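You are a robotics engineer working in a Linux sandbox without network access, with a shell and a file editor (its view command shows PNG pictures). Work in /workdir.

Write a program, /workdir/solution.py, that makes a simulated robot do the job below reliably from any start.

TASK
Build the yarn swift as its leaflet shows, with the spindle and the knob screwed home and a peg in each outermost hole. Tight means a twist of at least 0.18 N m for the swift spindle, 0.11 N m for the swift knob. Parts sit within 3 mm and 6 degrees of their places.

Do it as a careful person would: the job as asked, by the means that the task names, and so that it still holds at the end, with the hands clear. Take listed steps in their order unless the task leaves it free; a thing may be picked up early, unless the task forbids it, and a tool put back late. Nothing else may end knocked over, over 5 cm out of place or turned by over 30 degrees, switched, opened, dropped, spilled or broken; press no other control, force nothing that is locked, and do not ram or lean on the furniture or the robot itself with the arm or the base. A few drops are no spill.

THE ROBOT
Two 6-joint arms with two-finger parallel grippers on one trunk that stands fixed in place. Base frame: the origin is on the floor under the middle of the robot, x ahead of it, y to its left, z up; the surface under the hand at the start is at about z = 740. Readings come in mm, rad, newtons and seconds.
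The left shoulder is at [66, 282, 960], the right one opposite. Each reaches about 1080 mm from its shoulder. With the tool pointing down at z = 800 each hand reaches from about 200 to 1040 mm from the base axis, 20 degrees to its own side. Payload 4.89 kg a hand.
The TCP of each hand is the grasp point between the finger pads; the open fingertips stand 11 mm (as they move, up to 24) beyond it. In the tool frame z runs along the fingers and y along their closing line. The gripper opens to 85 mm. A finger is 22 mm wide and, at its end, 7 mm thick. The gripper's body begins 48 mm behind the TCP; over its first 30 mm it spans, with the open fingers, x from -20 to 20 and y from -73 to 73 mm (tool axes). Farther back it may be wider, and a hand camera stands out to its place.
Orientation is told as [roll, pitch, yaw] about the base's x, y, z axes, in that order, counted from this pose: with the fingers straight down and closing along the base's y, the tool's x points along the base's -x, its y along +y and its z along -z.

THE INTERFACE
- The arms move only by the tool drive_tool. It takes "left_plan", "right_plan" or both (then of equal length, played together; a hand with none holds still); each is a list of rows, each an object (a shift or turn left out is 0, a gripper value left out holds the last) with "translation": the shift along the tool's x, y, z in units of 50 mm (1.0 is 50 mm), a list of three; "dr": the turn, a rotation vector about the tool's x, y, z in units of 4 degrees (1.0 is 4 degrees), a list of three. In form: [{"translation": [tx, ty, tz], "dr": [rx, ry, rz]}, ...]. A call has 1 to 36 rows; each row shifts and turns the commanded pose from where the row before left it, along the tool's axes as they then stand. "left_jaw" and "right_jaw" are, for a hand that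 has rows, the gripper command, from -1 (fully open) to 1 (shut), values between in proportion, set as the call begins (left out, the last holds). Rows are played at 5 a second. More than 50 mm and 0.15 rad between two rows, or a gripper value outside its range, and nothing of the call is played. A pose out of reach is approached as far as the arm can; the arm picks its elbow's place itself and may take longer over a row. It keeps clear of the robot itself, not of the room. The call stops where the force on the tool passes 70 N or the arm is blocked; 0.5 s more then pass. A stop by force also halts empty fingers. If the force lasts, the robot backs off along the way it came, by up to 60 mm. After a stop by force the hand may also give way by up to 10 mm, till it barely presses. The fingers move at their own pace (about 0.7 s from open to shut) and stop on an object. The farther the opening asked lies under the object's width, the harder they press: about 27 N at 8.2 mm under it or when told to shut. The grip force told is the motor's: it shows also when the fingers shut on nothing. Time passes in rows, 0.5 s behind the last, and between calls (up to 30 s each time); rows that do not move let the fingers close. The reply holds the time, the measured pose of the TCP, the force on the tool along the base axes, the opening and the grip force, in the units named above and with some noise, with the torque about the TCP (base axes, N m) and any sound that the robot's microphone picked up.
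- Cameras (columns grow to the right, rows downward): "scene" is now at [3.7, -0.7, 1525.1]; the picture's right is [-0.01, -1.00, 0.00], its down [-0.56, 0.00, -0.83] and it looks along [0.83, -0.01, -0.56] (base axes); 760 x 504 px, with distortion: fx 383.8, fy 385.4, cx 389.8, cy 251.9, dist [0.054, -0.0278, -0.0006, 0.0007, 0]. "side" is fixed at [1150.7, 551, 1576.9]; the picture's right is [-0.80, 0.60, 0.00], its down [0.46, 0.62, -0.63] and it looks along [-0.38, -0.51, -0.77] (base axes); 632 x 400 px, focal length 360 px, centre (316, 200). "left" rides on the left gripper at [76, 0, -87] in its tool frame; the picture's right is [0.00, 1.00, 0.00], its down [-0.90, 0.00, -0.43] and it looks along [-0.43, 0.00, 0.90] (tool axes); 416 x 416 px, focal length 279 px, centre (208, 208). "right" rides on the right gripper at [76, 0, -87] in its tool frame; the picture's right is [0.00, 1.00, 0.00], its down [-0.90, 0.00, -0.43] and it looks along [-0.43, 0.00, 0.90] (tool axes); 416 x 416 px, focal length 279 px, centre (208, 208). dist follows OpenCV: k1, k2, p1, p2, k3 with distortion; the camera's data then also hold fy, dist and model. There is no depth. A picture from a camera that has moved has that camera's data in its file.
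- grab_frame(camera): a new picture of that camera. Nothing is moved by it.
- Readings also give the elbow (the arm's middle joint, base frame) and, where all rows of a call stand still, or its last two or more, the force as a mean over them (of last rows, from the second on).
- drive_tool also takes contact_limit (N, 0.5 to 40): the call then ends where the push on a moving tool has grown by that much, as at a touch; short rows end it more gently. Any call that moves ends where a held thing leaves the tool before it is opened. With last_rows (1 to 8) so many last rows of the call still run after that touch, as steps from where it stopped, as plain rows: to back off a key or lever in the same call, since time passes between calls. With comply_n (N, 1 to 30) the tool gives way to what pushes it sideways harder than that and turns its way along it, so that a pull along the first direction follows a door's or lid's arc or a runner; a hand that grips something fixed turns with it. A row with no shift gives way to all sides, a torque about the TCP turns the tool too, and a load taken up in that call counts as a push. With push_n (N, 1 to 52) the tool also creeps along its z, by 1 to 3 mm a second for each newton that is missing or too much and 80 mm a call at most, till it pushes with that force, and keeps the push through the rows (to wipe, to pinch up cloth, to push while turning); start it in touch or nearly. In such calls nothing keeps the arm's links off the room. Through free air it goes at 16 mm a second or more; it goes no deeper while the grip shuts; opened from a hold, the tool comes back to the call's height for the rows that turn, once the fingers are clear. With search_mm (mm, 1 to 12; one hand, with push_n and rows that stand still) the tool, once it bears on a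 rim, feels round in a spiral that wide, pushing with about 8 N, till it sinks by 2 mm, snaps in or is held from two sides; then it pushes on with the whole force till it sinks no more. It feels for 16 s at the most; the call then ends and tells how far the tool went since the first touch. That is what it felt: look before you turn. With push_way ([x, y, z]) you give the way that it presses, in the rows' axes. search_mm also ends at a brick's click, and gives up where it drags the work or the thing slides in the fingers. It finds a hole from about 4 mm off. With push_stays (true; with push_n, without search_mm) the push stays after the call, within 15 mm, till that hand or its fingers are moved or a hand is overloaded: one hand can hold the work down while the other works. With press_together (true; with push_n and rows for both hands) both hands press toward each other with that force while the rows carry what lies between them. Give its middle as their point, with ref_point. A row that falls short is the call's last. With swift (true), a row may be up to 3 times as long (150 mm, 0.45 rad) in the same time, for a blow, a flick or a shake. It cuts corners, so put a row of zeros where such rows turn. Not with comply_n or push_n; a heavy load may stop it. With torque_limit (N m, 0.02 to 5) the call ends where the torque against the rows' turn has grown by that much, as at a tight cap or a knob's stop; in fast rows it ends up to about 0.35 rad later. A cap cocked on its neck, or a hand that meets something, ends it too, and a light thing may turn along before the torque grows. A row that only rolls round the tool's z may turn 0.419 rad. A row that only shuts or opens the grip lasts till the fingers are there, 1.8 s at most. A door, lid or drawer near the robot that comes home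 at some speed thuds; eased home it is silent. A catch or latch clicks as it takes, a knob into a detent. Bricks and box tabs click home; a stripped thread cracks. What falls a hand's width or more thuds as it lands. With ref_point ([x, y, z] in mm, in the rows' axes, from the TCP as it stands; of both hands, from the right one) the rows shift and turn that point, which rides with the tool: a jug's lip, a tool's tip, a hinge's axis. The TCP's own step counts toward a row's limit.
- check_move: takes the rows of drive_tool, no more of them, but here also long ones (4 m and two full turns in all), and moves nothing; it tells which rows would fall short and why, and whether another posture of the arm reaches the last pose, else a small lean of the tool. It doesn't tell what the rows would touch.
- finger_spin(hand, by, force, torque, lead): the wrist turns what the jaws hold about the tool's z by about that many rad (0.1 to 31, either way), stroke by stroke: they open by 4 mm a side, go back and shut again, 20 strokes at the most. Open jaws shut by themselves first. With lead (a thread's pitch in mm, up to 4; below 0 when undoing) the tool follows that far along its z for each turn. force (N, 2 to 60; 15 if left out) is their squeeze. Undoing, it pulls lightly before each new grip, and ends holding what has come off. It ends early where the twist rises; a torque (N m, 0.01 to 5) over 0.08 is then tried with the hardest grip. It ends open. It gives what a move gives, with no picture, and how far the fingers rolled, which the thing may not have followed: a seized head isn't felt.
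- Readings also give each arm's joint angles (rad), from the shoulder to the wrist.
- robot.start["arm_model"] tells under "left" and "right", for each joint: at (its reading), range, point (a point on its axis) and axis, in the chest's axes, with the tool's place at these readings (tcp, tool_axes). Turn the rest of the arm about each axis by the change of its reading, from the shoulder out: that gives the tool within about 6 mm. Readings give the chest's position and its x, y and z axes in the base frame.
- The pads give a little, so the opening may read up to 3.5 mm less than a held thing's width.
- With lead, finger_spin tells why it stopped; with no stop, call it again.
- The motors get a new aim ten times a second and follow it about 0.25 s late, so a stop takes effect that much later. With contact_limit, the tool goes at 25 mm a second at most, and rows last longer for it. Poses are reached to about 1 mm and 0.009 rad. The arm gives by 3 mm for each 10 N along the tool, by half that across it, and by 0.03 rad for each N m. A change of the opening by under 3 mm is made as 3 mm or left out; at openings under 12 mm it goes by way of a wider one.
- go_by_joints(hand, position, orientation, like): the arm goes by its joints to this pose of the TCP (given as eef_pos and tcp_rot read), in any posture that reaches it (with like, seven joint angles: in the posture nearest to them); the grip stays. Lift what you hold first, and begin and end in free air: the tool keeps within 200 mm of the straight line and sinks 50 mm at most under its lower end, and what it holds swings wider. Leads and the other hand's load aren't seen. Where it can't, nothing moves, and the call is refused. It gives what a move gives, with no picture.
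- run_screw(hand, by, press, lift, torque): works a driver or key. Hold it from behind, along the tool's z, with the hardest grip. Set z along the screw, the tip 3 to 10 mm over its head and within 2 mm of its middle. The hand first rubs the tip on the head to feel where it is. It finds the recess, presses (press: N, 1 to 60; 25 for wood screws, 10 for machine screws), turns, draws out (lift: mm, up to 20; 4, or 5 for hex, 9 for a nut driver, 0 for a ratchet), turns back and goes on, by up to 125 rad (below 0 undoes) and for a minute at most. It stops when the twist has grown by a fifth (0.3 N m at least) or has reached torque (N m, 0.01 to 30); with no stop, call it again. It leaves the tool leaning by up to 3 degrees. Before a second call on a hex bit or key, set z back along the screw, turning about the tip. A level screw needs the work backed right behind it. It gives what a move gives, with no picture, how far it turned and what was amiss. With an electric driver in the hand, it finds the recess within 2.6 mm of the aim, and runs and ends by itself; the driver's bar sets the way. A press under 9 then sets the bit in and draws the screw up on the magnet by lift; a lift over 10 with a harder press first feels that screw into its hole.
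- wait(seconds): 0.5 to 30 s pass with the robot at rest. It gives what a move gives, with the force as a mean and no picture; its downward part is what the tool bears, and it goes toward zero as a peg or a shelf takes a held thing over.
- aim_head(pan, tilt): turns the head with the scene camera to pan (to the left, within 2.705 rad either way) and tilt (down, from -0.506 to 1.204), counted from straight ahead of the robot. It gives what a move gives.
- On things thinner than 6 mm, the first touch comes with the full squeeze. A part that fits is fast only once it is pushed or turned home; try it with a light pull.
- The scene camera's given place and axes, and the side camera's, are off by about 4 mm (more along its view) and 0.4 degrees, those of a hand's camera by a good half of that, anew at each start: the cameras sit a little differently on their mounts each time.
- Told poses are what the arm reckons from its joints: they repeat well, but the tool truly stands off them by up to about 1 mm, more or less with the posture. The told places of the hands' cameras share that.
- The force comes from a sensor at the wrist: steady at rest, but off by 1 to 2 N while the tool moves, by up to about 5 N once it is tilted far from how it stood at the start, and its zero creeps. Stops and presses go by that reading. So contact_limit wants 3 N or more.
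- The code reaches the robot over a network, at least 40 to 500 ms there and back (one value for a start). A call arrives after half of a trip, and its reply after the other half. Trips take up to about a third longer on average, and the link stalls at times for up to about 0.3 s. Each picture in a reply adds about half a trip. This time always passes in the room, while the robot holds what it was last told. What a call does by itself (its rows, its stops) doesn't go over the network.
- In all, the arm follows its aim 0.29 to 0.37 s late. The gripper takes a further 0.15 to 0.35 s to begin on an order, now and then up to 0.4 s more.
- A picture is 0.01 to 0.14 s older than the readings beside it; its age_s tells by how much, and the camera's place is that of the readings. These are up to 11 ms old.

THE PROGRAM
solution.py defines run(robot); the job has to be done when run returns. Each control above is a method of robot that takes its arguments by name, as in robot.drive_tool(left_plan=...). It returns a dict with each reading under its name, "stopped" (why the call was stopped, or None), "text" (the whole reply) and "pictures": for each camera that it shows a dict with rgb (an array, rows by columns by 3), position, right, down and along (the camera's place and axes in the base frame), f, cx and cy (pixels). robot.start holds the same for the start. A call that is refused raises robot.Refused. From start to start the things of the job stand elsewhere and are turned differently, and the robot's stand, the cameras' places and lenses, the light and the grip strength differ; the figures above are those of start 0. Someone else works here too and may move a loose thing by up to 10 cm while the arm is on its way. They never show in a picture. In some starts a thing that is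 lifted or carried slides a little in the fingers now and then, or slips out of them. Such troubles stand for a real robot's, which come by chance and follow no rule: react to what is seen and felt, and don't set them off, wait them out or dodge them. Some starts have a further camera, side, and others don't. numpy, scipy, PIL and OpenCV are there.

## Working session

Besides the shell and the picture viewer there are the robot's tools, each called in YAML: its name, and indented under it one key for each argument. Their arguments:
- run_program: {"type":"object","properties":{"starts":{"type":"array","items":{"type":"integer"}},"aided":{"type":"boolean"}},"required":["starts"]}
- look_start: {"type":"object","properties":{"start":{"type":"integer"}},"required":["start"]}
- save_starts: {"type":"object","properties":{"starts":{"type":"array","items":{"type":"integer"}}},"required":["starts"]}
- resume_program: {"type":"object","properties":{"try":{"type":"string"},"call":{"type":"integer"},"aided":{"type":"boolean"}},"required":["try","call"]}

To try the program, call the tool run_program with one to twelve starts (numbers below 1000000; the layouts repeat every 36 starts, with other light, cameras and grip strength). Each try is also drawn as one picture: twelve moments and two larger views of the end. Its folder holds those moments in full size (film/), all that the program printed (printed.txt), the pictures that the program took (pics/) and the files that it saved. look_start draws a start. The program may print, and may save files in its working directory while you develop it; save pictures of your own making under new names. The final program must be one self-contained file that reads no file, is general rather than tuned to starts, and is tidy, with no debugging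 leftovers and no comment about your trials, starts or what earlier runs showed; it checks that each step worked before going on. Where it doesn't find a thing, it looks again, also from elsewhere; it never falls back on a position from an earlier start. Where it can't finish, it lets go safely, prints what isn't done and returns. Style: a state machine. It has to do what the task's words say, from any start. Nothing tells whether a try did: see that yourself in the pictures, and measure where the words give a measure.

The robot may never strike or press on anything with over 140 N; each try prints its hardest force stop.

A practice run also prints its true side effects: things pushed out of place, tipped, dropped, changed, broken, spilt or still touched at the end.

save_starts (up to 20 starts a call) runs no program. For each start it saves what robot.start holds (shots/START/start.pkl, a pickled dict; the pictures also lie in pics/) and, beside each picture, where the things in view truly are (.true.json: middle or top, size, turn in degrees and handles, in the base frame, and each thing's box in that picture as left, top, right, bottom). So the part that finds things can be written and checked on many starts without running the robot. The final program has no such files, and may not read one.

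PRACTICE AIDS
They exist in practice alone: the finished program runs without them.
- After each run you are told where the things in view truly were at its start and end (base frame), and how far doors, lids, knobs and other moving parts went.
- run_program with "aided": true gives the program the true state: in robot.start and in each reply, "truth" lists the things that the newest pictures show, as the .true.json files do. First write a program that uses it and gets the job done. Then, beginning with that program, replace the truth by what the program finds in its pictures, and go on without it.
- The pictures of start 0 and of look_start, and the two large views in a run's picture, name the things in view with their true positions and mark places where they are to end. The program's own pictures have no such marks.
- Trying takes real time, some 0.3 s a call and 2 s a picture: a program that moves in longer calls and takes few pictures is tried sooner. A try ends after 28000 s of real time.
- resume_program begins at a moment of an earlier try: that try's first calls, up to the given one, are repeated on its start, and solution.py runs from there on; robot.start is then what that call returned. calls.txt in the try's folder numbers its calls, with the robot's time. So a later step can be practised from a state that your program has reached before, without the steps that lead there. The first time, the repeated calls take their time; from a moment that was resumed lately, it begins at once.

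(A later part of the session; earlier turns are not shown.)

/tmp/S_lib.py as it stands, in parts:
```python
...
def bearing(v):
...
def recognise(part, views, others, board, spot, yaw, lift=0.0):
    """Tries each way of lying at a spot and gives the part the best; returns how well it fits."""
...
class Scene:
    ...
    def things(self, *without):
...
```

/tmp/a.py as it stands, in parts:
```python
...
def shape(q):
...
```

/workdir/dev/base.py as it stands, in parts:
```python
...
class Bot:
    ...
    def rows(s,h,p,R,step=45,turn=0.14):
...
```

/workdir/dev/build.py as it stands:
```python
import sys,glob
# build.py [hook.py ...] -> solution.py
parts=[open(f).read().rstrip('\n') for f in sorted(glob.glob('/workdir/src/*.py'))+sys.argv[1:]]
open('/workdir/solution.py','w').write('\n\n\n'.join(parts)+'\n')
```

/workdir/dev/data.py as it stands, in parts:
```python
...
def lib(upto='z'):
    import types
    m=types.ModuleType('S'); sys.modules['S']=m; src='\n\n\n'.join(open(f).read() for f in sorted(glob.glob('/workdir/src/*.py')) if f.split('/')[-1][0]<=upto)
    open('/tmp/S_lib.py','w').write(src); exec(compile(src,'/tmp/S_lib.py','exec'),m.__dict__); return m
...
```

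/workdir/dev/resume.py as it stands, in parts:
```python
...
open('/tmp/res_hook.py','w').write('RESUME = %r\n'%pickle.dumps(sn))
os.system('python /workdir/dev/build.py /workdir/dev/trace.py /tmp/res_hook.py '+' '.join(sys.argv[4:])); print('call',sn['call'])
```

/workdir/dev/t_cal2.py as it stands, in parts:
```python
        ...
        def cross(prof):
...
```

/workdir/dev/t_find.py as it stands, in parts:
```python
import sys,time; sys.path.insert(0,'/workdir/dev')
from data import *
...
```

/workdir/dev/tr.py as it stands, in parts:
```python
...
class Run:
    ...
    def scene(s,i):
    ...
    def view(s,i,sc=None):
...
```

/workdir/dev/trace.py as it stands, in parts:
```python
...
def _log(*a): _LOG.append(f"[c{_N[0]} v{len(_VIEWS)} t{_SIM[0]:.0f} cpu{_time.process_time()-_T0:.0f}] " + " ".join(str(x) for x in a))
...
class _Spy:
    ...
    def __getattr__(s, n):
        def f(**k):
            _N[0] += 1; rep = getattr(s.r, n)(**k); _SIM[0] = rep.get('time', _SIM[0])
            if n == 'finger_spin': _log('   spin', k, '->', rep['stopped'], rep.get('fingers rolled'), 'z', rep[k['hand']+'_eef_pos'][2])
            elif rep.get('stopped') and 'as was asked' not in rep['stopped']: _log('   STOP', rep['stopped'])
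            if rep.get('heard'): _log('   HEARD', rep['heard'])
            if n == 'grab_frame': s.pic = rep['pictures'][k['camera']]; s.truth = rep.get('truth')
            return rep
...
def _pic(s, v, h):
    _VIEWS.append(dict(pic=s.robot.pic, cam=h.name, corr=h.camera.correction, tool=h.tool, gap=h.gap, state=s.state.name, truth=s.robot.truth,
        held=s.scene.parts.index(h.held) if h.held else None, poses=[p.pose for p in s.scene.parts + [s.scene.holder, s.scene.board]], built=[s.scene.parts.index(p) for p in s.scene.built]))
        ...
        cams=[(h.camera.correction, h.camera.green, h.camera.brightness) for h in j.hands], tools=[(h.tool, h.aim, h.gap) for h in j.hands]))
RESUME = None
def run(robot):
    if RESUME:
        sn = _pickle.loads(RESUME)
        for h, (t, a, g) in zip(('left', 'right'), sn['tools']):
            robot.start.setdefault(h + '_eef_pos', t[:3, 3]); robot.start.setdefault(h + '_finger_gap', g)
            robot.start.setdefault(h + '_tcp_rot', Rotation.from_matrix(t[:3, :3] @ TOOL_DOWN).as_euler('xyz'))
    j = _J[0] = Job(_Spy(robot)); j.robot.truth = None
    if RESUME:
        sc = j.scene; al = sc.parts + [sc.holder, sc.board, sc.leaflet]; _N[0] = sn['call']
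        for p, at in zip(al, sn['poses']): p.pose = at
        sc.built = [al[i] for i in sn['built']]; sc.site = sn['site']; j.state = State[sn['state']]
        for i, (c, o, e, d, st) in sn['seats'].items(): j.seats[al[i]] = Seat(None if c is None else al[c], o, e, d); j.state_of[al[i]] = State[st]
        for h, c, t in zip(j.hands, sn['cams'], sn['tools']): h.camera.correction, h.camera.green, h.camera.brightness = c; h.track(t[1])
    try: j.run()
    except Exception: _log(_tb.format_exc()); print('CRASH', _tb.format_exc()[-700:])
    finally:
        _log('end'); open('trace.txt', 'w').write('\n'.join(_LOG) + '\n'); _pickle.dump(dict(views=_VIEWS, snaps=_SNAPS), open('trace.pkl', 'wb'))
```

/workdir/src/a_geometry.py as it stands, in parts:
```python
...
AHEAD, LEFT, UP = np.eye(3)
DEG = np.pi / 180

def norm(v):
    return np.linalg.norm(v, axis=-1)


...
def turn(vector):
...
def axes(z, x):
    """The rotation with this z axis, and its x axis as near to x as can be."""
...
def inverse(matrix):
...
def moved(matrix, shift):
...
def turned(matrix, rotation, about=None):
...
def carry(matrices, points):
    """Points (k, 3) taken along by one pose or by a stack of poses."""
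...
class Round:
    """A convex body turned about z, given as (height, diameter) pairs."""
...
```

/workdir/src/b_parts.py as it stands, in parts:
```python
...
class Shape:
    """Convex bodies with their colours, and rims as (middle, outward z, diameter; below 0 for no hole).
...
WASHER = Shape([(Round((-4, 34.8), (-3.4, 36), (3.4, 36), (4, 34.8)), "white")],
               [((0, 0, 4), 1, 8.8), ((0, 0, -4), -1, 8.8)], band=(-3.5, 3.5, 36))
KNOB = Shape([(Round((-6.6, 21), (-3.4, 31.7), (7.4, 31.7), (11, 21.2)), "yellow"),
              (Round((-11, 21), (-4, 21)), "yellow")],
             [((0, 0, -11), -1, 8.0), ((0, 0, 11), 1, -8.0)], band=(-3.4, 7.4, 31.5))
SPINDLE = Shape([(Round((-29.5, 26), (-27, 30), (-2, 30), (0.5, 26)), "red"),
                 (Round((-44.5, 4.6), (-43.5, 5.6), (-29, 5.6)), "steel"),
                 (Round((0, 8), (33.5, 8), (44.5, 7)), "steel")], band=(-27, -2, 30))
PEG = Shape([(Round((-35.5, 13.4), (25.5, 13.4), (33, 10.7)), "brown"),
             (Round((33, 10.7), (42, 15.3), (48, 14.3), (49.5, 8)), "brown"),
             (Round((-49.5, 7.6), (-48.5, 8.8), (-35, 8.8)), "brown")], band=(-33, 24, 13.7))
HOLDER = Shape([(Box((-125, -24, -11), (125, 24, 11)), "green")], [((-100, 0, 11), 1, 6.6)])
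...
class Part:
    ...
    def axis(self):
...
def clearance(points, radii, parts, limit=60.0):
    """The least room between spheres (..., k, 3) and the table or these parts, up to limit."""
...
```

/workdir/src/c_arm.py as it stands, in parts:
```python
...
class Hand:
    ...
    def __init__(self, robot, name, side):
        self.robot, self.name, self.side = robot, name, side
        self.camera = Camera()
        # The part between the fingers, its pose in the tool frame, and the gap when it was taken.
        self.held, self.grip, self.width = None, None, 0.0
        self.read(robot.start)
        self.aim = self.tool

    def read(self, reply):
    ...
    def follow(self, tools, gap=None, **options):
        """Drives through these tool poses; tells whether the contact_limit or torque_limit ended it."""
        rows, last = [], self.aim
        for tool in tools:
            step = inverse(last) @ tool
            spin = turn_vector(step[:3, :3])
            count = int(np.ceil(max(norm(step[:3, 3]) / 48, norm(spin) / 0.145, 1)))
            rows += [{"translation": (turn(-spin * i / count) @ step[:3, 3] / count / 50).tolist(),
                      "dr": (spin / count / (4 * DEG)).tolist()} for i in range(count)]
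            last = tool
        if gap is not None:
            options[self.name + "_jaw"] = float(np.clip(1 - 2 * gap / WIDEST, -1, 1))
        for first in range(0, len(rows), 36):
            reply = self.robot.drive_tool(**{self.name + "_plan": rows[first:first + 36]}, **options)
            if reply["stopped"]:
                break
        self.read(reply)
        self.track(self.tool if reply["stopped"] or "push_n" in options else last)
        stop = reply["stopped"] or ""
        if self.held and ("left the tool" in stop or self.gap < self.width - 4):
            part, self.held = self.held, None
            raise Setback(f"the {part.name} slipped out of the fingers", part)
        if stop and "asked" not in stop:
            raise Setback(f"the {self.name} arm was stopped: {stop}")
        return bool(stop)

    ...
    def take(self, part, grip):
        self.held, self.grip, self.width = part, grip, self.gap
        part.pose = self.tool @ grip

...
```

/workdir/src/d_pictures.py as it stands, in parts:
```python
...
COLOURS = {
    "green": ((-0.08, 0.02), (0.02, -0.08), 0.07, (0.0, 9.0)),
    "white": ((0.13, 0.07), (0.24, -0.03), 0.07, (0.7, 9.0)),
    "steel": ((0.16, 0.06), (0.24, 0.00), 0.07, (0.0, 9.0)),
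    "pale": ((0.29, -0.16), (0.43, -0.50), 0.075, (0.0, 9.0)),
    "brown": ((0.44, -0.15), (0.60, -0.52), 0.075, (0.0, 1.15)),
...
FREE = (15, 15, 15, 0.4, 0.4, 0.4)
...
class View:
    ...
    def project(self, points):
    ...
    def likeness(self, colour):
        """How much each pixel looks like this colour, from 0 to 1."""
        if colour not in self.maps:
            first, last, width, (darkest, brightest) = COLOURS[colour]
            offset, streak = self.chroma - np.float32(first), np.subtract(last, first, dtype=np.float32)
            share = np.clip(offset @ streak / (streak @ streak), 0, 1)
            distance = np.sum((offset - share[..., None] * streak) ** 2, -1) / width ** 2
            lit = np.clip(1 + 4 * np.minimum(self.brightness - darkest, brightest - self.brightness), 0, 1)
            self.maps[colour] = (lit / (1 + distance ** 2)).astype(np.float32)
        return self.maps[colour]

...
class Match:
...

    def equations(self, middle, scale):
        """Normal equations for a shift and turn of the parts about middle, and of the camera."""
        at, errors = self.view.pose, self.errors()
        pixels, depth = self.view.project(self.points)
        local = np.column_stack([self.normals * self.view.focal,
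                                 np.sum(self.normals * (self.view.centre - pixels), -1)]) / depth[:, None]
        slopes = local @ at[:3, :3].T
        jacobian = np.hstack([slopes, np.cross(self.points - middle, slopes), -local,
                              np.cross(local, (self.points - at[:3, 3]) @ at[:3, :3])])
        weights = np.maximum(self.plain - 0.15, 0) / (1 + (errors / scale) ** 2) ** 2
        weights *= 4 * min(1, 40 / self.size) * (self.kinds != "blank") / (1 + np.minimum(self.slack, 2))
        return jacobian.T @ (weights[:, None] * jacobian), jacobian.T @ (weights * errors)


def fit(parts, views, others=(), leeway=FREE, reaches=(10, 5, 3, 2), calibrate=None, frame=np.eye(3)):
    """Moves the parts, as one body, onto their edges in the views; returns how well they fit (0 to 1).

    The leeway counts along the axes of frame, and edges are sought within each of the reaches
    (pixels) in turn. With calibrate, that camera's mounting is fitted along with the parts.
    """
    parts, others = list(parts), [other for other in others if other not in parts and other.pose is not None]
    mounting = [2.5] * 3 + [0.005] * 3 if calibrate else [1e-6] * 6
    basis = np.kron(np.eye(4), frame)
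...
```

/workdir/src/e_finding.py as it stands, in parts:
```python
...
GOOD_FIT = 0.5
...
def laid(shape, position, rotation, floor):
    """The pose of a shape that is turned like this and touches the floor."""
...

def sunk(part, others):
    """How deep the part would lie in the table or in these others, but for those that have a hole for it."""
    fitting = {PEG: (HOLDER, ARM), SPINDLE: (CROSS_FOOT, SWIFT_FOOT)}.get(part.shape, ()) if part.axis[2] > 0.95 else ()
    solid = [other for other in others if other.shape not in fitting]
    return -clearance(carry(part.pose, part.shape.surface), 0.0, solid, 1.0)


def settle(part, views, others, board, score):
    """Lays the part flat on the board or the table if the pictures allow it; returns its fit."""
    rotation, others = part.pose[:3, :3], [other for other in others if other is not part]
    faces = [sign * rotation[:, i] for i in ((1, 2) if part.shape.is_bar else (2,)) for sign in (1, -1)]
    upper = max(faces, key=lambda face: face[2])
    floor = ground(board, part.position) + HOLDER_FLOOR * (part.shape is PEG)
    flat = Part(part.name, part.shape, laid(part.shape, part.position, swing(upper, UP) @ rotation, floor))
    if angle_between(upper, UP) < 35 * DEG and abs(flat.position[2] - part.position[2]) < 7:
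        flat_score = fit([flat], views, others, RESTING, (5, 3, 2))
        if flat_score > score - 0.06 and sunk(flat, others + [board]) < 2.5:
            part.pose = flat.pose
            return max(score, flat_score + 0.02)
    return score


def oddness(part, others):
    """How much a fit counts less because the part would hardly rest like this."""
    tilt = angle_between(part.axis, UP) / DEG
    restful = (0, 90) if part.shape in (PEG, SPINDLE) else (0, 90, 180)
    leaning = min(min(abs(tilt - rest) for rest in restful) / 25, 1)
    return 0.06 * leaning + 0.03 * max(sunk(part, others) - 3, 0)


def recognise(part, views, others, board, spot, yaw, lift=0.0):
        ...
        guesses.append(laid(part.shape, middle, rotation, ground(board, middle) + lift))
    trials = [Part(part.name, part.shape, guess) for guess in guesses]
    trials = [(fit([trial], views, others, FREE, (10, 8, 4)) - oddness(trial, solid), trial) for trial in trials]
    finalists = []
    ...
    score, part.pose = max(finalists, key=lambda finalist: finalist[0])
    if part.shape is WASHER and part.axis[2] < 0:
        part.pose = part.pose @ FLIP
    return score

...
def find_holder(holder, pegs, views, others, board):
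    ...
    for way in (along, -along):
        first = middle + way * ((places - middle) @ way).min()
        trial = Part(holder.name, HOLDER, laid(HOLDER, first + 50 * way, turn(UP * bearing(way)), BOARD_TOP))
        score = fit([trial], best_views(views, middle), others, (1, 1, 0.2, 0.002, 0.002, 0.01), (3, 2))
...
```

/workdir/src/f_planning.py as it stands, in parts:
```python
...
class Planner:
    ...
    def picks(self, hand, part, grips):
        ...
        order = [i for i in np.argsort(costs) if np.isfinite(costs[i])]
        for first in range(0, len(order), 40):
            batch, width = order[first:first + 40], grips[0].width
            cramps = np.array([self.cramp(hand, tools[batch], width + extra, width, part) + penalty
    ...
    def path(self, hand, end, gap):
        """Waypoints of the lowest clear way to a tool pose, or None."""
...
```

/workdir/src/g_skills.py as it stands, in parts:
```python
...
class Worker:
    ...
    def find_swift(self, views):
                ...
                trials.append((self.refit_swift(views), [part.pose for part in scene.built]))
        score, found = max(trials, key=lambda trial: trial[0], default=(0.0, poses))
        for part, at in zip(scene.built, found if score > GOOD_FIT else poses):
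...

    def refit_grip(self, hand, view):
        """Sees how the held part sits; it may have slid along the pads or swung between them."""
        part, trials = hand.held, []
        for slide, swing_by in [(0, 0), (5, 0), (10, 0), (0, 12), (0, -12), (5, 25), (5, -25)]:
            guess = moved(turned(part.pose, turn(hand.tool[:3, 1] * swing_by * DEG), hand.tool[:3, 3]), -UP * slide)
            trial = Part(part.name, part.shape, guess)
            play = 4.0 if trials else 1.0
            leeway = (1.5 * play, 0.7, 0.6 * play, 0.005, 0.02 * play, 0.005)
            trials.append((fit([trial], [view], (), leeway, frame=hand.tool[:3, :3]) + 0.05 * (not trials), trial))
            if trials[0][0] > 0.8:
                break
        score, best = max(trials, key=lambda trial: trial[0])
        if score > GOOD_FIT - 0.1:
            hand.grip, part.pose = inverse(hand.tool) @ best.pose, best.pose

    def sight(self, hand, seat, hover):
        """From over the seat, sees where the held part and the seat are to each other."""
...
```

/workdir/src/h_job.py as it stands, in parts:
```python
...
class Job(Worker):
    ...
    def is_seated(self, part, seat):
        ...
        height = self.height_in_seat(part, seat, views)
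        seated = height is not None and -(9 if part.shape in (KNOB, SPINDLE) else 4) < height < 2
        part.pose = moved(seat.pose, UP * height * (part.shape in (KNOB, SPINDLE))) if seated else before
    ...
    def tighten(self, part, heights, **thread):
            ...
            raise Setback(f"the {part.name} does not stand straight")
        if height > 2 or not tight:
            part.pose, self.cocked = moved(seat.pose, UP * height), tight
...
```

View /workdir/view/m.png

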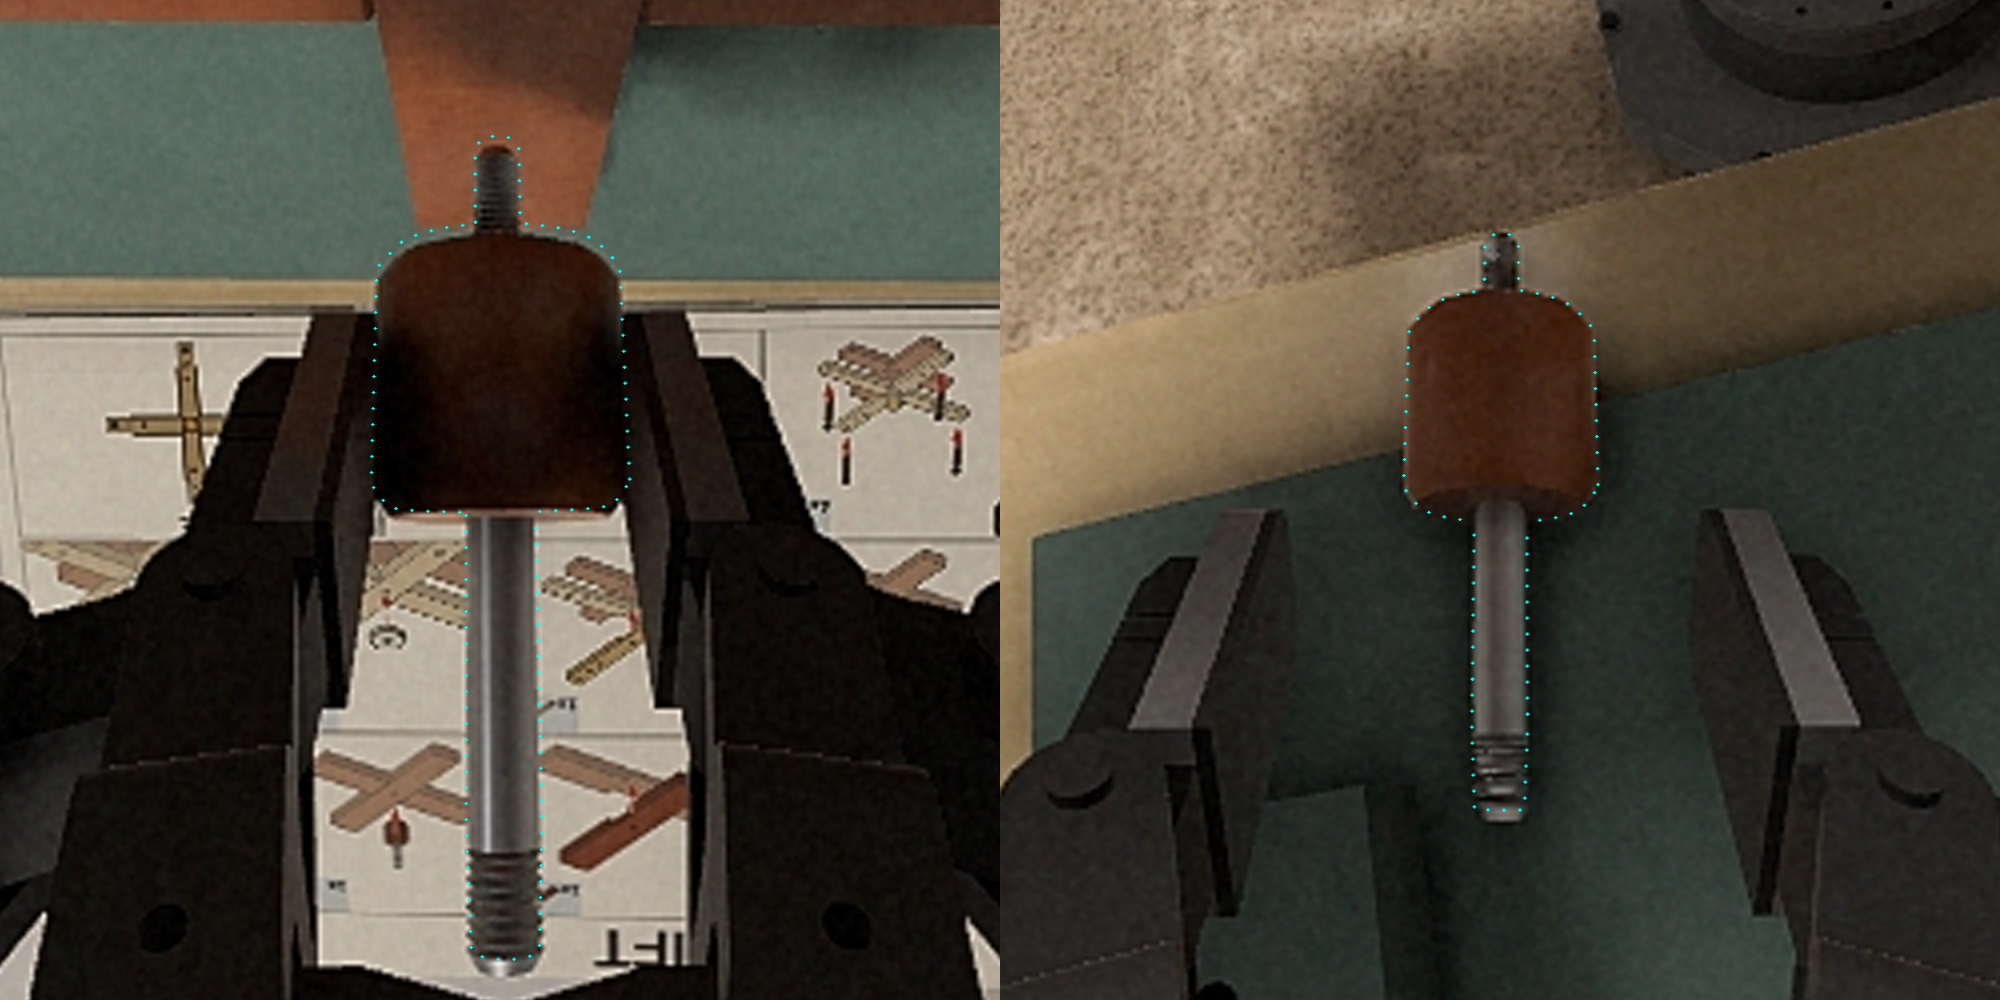

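```bash
cd /workdir && cat > dev/ed.py <<'E'
def rep(f,old,new,n=1):
    f='/workdir/'+f; s=open(f).read(); assert s.count(old)==n,(f,s.count(old),old[:60]); open(f,'w').write(s.replace(old,new))
def between(f,a,b,new):
    f='/workdir/'+f; s=open(f).read(); assert s.count(a)==1,(f,s.count(a),a); i=s.index(a); j=s.index(b,i+1) if b else len(s); open(f,'w').write(s[:i]+new+s[j:])
E
cat > /tmp/e.py <<'E'
import sys; sys.path.insert(0,'/workdir/dev')
from ed import *
between('src/b_parts.py','SPINDLE = Shape(','PEG = Shape(','''SPINDLE = Shape([(Round((-29.4, 24.5), (-26.4, 29.5), (-2, 29.5), (0.3, 26.5)), "red"),
                 (Round((-44, 4.4), (-43, 5.3), (-29, 5.3)), "steel"),
                 (Round((0, 7.7), (43.5, 7.7), (45, 6)), "steel")], band=(-27, -2, 29.5))
''')
between('src/d_pictures.py','    def equations(self','def fit(','''    def equations(self, middle, scale):
        """Normal equations for a shift and turn of the parts about middle, and of the camera.

        Blur and glare may widen or narrow a whole outline a little, which is allowed for.
        """
        at, errors = self.view.pose, self.errors()
        pixels, depth = self.view.project(self.points)
        local = np.column_stack([self.normals * self.view.focal,
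                                 np.sum(self.normals * (self.view.centre - pixels), -1)]) / depth[:, None]
        slopes = local @ at[:3, :3].T
        jacobian = np.column_stack([slopes, np.cross(self.points - middle, slopes), -local,
                                    np.cross(local, (self.points - at[:3, 3]) @ at[:3, :3]), self.kinds == "outer"])
        weights = np.maximum(self.plain - 0.15, 0) / (1 + (errors / scale) ** 2) ** 2
        weights *= 4 * min(1, 40 / self.size) * (self.kinds != "blank") / (1 + np.minimum(self.slack, 2))
        normal, right = jacobian.T @ (weights[:, None] * jacobian), jacobian.T @ (weights * errors)
        widening = normal[:12, 12] / (normal[12, 12] + 0.4 ** -2)
        return normal[:12, :12] - np.outer(widening, normal[12, :12]), right[:12] - widening * right[12]


''')
between('src/e_finding.py','def sunk(','def settle(','''def sunk(part, others):
    """How deep the part would lie in the table or in these others; below 0 if it would touch nothing."""
    points = part.shape.surface
    if part.shape in (PEG, SPINDLE) and part.axis[2] > 0.95:
        pin = norm(points[:, :2]) < 4.5
        return max(-clearance(carry(part.pose, points[~pin]), 0.0, others, 12.0),
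                   min(-clearance(carry(part.pose, points[pin]), 0.0, others, 12.0), 0))
    return -clearance(carry(part.pose, points), 0.0, others, 12.0)


''')
rep('src/e_finding.py','''    return 0.06 * leaning + 0.03 * max(sunk(part, others) - 3, 0)''','''    depth = sunk(part, others)
    return 0.06 * leaning + 0.03 * max(depth - 3, 0) + 0.01 * max(-depth - 4, 0)''')
between('src/e_finding.py','    trials = [Part(part.name, part.shape, guess) for guess in guesses]','    if part.shape is WASHER and part.axis[2] < 0','''
    def rough(guess):
        trial = Part(part.name, part.shape, guess)
        return fit([trial], views, others, FREE, (10, 8, 4)) - oddness(trial, solid), trial.pose

    def fine(guess):
        trial = Part(part.name, part.shape, guess)
        score = settle(trial, views, others, board, fit([trial], views, others, FREE, (6, 4, 3, 2)))
        return score - oddness(trial, solid), trial.pose

    finds = [fine(at) for _, at in sorted(map(rough, guesses), key=first, reverse=True)[:4]]
    if part.shape.radius > 30:
        best = max(finds, key=first)[1]
        finds += [fine(moved(best, shift * best[:3, 0 if part.shape.is_bar else 2])) for shift in (-18, -8, 8, 18)]
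    score, part.pose = max(finds, key=first)
''')
rep('src/a_geometry.py','''def norm(v):''','''def first(items):
    return items[0]


def norm(v):''')
import re,glob
for f in glob.glob('/workdir/src/*.py'):
    s=open(f).read(); s=re.sub(r'key=lambda (\w+): \1\[0\]\)','key=first)',s); s=s.replace('key=lambda trial: trial[0], default','key=first, default'); open(f,'w').write(s)
rep('src/e_finding.py','''        first = middle + way * ((places - middle) @ way).min()
        trial = Part(holder.name, HOLDER, laid(HOLDER, first + 50 * way,''','''        end = middle + way * ((places - middle) @ way).min()
        trial = Part(holder.name, HOLDER, laid(HOLDER, end + 50 * way,''')
rep('src/d_pictures.py','''            first, last, width, (darkest, brightest) = COLOURS[colour]
            offset, streak = self.chroma - np.float32(first), np.subtract(last, first, dtype=np.float32)''','''            start, end, width, (darkest, brightest) = COLOURS[colour]
            offset, streak = self.chroma - np.float32(start), np.subtract(end, start, dtype=np.float32)''')
rep('src/c_arm.py','''        for first in range(0, len(rows), 36):
            reply = self.robot.drive_tool(**{self.name + "_plan": rows[first:first + 36]}, **options)''','''        for start in range(0, len(rows), 36):
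            reply = self.robot.drive_tool(**{self.name + "_plan": rows[start:start + 36]}, **options)''')
rep('src/f_planning.py','''        for first in range(0, len(order), 40):
            batch, width = order[first:first + 40], grips[0].width''','''        for start in range(0, len(order), 40):
            batch, width = order[start:start + 40], grips[0].width''')
rep('src/c_arm.py','''        self.held, self.grip, self.width = None, None, 0.0
''','''        self.held, self.grip, self.width = None, None, 0.0
        # Its pose there when it was taken or last slid, and the level axes of the taking in the tool frame.
        self.taken, self.level = None, None
''')
rep('src/c_arm.py','''        self.held, self.grip, self.width = part, grip, self.gap
''','''        self.held, self.grip, self.taken, self.width = part, grip, grip, self.gap
        self.level = axes(self.tool[2, :3], np.cross(LEFT, self.tool[2, :3]))
''')
between('src/g_skills.py','    def refit_grip(','    def sight(','''    def refit_grip(self, hand, view):
        """Sees how the held part sits; it may have slid along the pads or swung between them."""
        part, rotation = hand.held, hand.tool[:3, :3]
        trial = Part(part.name, part.shape, hand.tool @ hand.taken)
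        score = fit([trial], [view], (), (1.5, 0.7, 0.4, 0.005, 0.015, 0.005), frame=rotation @ hand.level)
        at, slid = trial.pose if score > GOOD_FIT - 0.1 else part.pose, []
        for slide, angle in ((0, 0), (5, 0), (10, 0), (0, 12), (0, -12), (5, 25), (5, -25)) if score < 0.8 else ():
            trial.pose = moved(turned(part.pose, turn(rotation[:, 1] * angle * DEG), hand.tool[:3, 3]), -UP * slide)
            slid.append((fit([trial], [view], (), (2.5, 0.7, 4, 0.005, 0.08, 0.005),
                             frame=axes(UP, np.cross(rotation[:, 1], UP))), trial.pose))
        if slid and max(map(first, slid)) > max(score + 0.08, GOOD_FIT + 0.1):
            at = max(slid, key=first)[1]
            hand.taken = inverse(hand.tool) @ at
        hand.grip, part.pose = inverse(hand.tool) @ at, at

''')
rep('src/h_job.py','''-(9 if part.shape in (KNOB, SPINDLE) else 4) < height < 2''','''-(9 if part.shape in (KNOB, SPINDLE) else 4) < height < (2 if part.shape.is_bar else 3.5)''')
rep('src/h_job.py','''        if height > 2 or not tight:''','''        if height > 3 or not tight:''')
rep('dev/trace.py',"dict(pic=s.robot.pic, cam=h.name,","dict(pic={k: x for k, x in s.robot.pic.items() if k != 'rgb'}, green=(h.camera.green, h.camera.brightness), cam=h.name,")
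rep('dev/trace.py',"_log('end');","_log('end rss', __import__('resource').getrusage(0).ru_maxrss // 1024);")
E
python /tmp/e.py && grep -n "key=first\|key=lambda" src/*.py | cut -c1-150; cat dev/t_find.py
```

```text
src/e_finding.py:84:    return sorted(showing, key=lambda view: norm(view.pose[:3, 3] - point))[:count]
src/e_finding.py:117:    upper = max(faces, key=lambda face: face[2])
src/e_finding.py:154:    finds = [fine(at) for _, at in sorted(map(rough, guesses), key=first, reverse=True)[:4]]
src/e_finding.py:156:        best = max(finds, key=first)[1]
src/e_finding.py:158:    score, part.pose = max(finds, key=first)
src/e_finding.py:188:    score, at = max(finds, key=first)
src/e_finding.py:213:    holder.pose = max(trials, key=first)[1]
src/f_planning.py:67:        self.site = max(sites, key=lambda site: site[:3, 0] @ self.foot.pose[:3, 0])
src/f_planning.py:243:        return min(rooms.items(), key=lambda item: item[1], default=(None, np.inf))
src/f_planning.py:355:        cost, hand, tool = min(options, key=first)
src/g_skills.py:88:        cost, tools, hand = min(options, key=lambda option: option[0] + 0.7 * self.is_parked(option[2]))
src/g_skills.py:135:                part.pose = max(finds, key=first)[1]
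src/g_skills.py:180:        for part, at in zip(turning, max(trials, key=first)[1] if trials else ()):
src/g_skills.py:196:        score, found = max(trials, key=first, default=(0.0, poses))
src/g_skills.py:223:        score, best = max(trials, key=first)
src/g_skills.py:273:            at = max(slid, key=first)[1]
src/g_skills.py:380:        cost, hand, tool, press = min(options, key=first)
src/h_job.py:108:        arm = max(self.loose_of(self.scene.arms), key=lambda part: part.axis[2])
src/h_job.py:158:        return min(self.loose_of(parts), key=lambda part: norm(part.position - self.scene.foot.position))
src/h_job.py:171:        holes.sort(key=lambda hole: sum(other.carrier is hole.carrier for other in holes))
src/h_job.py:177:        return min(itertools.permutations(pegs), key=lambda order: sum(map(effort, order, holes)))[0], holes[0]
import sys,time; sys.path.insert(0,'/workdir/dev')
from data import *
S=lib('e'); np.set_printoptions(precision=1,suppress=True,linewidth=160)
ims=[]
def err(p,P):
    t=min([q for q in P if q.shape is p.shape],key=lambda q:S.norm(q.position-p.position))
    return t,p.position-t.position,S.angle_between(p.axis,S.UP)/S.DEG
def rep(p,sc,P):
    t,e,tl=err(p,P); return f' | {p.name} {sc:.2f} e{S.norm(e):.0f}'+(f' t{tl:.0f}/{t.tilt}' if abs(tl-t.tilt)>3 else '')
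for s in ([int(a) for a in sys.argv[1:]] or RUNS):
    d=load(s); P=true_parts(S,d['truth']); t0=time.time()
    board=S.Part('board',S.BOARD,S.pose((800,100,744.5)))
    v=S.View(d['views'][0]['pic'],S.Camera(),board); sc=S.find_board(board,v)
    V,cams=views(S,d,board); sv=[v for v in V if v.tag=='survey']
    for cam in('left','right'):
        bar=sorted([p for p in P if p.name==('swift arm' if cam=='left' else 'cross foot')],key=lambda p:-p.position[1])[0]
        S.fit([S.Part('b',bar.shape,bar.pose)],[v for v in V if v.cam==cam and v.tag=='cal'],(),S.RESTING,(8,5,3,2,2),cams[cam])
    sc=S.fit([board],sv,(),S.RESTING); print('==',s,'board %.2f'%sc,err(board,P)[1])
    parts=[S.Part(n,sh) for n,sh in [('foot',S.SWIFT_FOOT),('cross',S.CROSS_FOOT),('arm',S.ARM),('arm',S.ARM)]+[('peg',S.PEG)]*4+[('spindle',S.SPINDLE),('washer',S.WASHER),('washer',S.WASHER),('knob',S.KNOB)]]
    holder=S.Part('holder',S.HOLDER); allp=parts+[holder]; out=''; scs=[]
    for i,p in enumerate(parts):
        scs.append(S.search(p,sv,allp,board))
        if i==1: S.tell_feet_apart(parts[0],parts[1],sv,[])
        if i==7: S.find_holder(holder,parts[4:8],sv,allp,board)
    for p,sc in zip(allp,scs+[1]): out+=f' | {p.name} NOT FOUND {sc:.2f}' if p.pose is None else rep(p,sc,P)
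    print(out,'%.1fs'%(time.time()-t0)); out='close'
    for p in [parts[0]]+parts[8:]:
        if p.pose is None: continue
        vs=[v for v in V if v.tag not in('scene','survey','cal') and v.shows(p.position) and S.norm(v.project(p.position)[0]-[208,146])<25]
        if len(vs)<2: continue
        sc=S.recognise(p,vs,allp,board,S.carry(p.pose,p.shape.middle[None])[0],S.bearing(p.pose[:3,0]))
        out+=rep(p,sc,P)
        if p.name in('spindle','knob'): ims.append(draw(S,vs[0],[p],allp,sc=3)[438-165:438+165,624-165:624+165])
    print(out)
sheet(ims,4)
```

```bash
cd /workdir && python dev/t_find.py 2>&1 | cut -c1-420 & cat > /tmp/a.py <<'E'
import sys; sys.path.insert(0,'/workdir/dev')
from tr import *
np.set_printoptions(precision=1,suppress=True,linewidth=150)
S=data.lib(); R=Run(S,'019*')
def tru(i,name,pos):
    c=[t for t in R.v[i]['truth'] if t['name'].split()[-1]==name.split()[-1]]
    return np.array(min(c,key=lambda t:S.norm(t['centre']-pos))['centre'])
for idx,k in (((24,25),1),((87,88),4),((106,107),5),((123,124),5),((138,139),5),((153,154),5),((31,32,33),8),((75,76,77),11)):
    sc=R.scene(idx[0]); V=[R.view(i) for i in idx]; p=sc.parts[k]; b=p.pose
    lift=max(S.carry(b,p.shape.surface)[:,2].min()-749,0)
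    s=S.recognise(p,V,sc.things(sc.leaflet,sc.board,p),sc.board,p.position,S.bearing(b[:3,0]),lift)
    print(idx,p.name,'%.2f'%s,b[:3,3],p.position,tru(idx[0],p.name,p.position)-p.position)
E
python /tmp/a.py > /tmp/a.out 2>&1; wait; cat /tmp/a.out
```

```text
== 1 board 0.92 [-0.9 -0.   0.4]
 | foot 0.97 e1 | cross 0.90 e1 | arm 0.97 e2 | arm 0.99 e2 | peg 0.87 e1 | peg 0.89 e1 | peg 0.84 e1 | peg 0.84 e1 | spindle 0.82 e0 | washer 0.93 e2 | washer 0.94 e1 | knob 0.86 e2 t100/90 | holder 1.00 e1 12.0s
close | foot 0.87 e1 | spindle 0.87 e1 | washer 0.90 e1 | washer 0.91 e2 | knob 0.86 e3 t86/90
== 12 board 0.93 [-1.2 -0.3  0.5]
 | foot 0.82 e1 | cross 0.95 e3 | arm 0.85 e1 | arm 0.98 e1 | peg 0.83 e2 | peg 0.87 e2 | peg 0.83 e2 | peg 0.83 e2 | spindle 0.70 e5 t39/44 | washer 0.87 e1 | washer 0.88 e1 | knob 0.82 e4 t98/90 | holder 1.00 e2 11.6s
close | foot 0.90 e1 | spindle 0.80 e2 | washer 0.88 e1 | washer 0.88 e1 | knob 0.87 e3 t84/90
== 13 board 0.84 [-0.6 -1.   0.4]
 | foot 0.97 e1 | cross 0.80 e0 | arm 0.96 e1 | arm 0.99 e1 | peg 0.78 e1 | peg 0.81 e1 | peg 0.81 e1 | peg 0.89 e1 | spindle 0.80 e2 | washer 0.94 e1 | washer 0.92 e1 | knob 0.84 e1 | holder 1.00 e0 11.6s
close | foot 0.88 e0 | spindle 0.88 e1 | washer 0.85 e1 | washer 0.88 e1 | knob 0.91 e1
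== 17 board 0.87 [-1.4 -1.   0.6]
 | foot 0.95 e1 | cross 0.85 e2 | arm 0.99 e1 | arm 0.97 e1 | peg 0.82 e2 | peg 0.82 e2 | peg 0.81 e2 | peg 0.80 e3 | spindle 0.79 e2 | washer 0.89 e1 | washer 0.84 e3 t5/0 | knob 0.88 e3 t0/5 | holder 1.00 e2 11.4s
close | foot 0.87 e1 | spindle 0.78 e2 | washer 0.90 e2 | washer 0.88 e1 | knob 0.88 e2 t0/5
== 19 board 0.79 [-0.1 -1.4  0.4]
 | foot 0.98 e1 | cross 0.67 e1 | arm 0.98 e2 | arm 0.99 e2 | peg 0.84 e1 | peg 0.84 e1 | peg 0.88 e1 | peg 0.86 e1 | spindle 0.81 e2 | washer 0.95 e2 | washer 0.94 e1 | knob 0.86 e5 t14/0 | holder 1.00 e1 11.6s
close | foot 0.71 e1 | spindle 0.90 e1 | washer 0.89 e2 | washer 0.90 e1 | knob 0.94 e1
== 23 board 0.89 [-0.1  0.8  0.4]
 | foot 0.98 e0 | cross 0.89 e1 | arm 0.99 e1 | arm 0.95 e1 | peg 0.84 e1 | peg 0.86 e1 | peg 0.88 e1 | peg 0.86 e1 | spindle 0.80 e1 t94/90 | washer 0.92 e1 | washer 0.94 e1 | knob 0.92 e1 | holder 1.00 e0 10.8s
close | foot 0.86 e1 | spindle 0.85 e1 | washer 0.76 e0 | washer 0.91 e1 | knob 0.88 e1
== 27 board 0.85 [-0.8  0.3  0.6]
 | foot 0.98 e1 | cross 0.82 e1 | arm 0.96 e2 | arm 0.98 e2 | peg 0.79 e1 | peg 0.89 e2 | peg 0.82 e1 | peg 0.82 e1 | spindle 0.73 e27 t5/90 | washer 0.86 e1 | washer 0.92 e2 | knob 0.79 e1 | holder 1.00 e1 11.0s
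close | foot 0.87 e1 | washer 0.91 e2 | washer 0.89 e1 | knob 0.87 e1
== 5 board 0.87 [ 0.8 -1.9  0.5]
 | foot 0.99 e1 | cross 0.88 e2 | arm 0.95 e2 | arm 0.98 e2 | peg 0.88 e1 | peg 0.84 e1 | peg 0.90 e1 | peg 0.84 e1 | spindle 0.84 e2 | washer 0.92 e2 | washer 0.82 e2 | knob 0.93 e1 | holder 1.00 e1 11.4s
close | foot 0.89 e2 | spindle 0.93 e2 | washer 0.92 e1 | washer 0.80 e2 | knob 0.91 e1
(24, 25) cross foot 0.78 [ 796.1 -192.1  758.7] [ 797.6 -191.6  758.1] [ 0.4  0.6 -0.1]
(87, 88) peg 0.96 [ 747.3 -272.2  811.4] [ 747.2 -271.7  806.4] [ 1.8 -0.3 -0.4]
(106, 107) peg 0.95 [ 847.2 -270.5  810.4] [ 847.4 -270.1  806.5] [ 1.6  0.1 -0.5]
(123, 124) peg 0.95 [ 740.  -161.2  838.6] [ 740.7 -161.4  856.4] [ 1.3  0.4 -0.4]
(138, 139) peg 0.94 [ 740.  -161.2  837.5] [ 740.8 -161.2  856.3] [ 1.2  0.2 -0.3]
(153, 154) peg 0.83 [ 717.9 -179.8  859. ] [ 718.7 -178.7  856.4] [ 1.3 -0.3  0.6]
(31, 32, 33) spindle 0.85 [ 633.7 -235.   766.1] [ 634.2 -225.8  764. ] [ 1.8 -0.2  0. ]
(75, 76, 77) knob 0.90 [656.  143.9 759.9] [656.4 144.9 759.7] [-0.4  0.1  0.3]
```

```bash
cd /workdir && python - <<'E'
import sys; sys.path.insert(0,'/workdir/dev')
from ed import *
rep('dev/trace.py',"            _N[0] += 1; rep =","            if _SIM[0] > LIMIT: raise TimeoutError('dev limit')\n            _N[0] += 1; rep =")
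rep('dev/trace.py',"RESUME = None","RESUME = None; LIMIT = 1650")
rep('dev/trace.py',"print('CRASH', _tb.format_exc()[-700:])","print('CRASH', _tb.format_exc()[-200:])")
E
python dev/build.py dev/trace.py && python -c "import solution"
```

```text
(no output)
```

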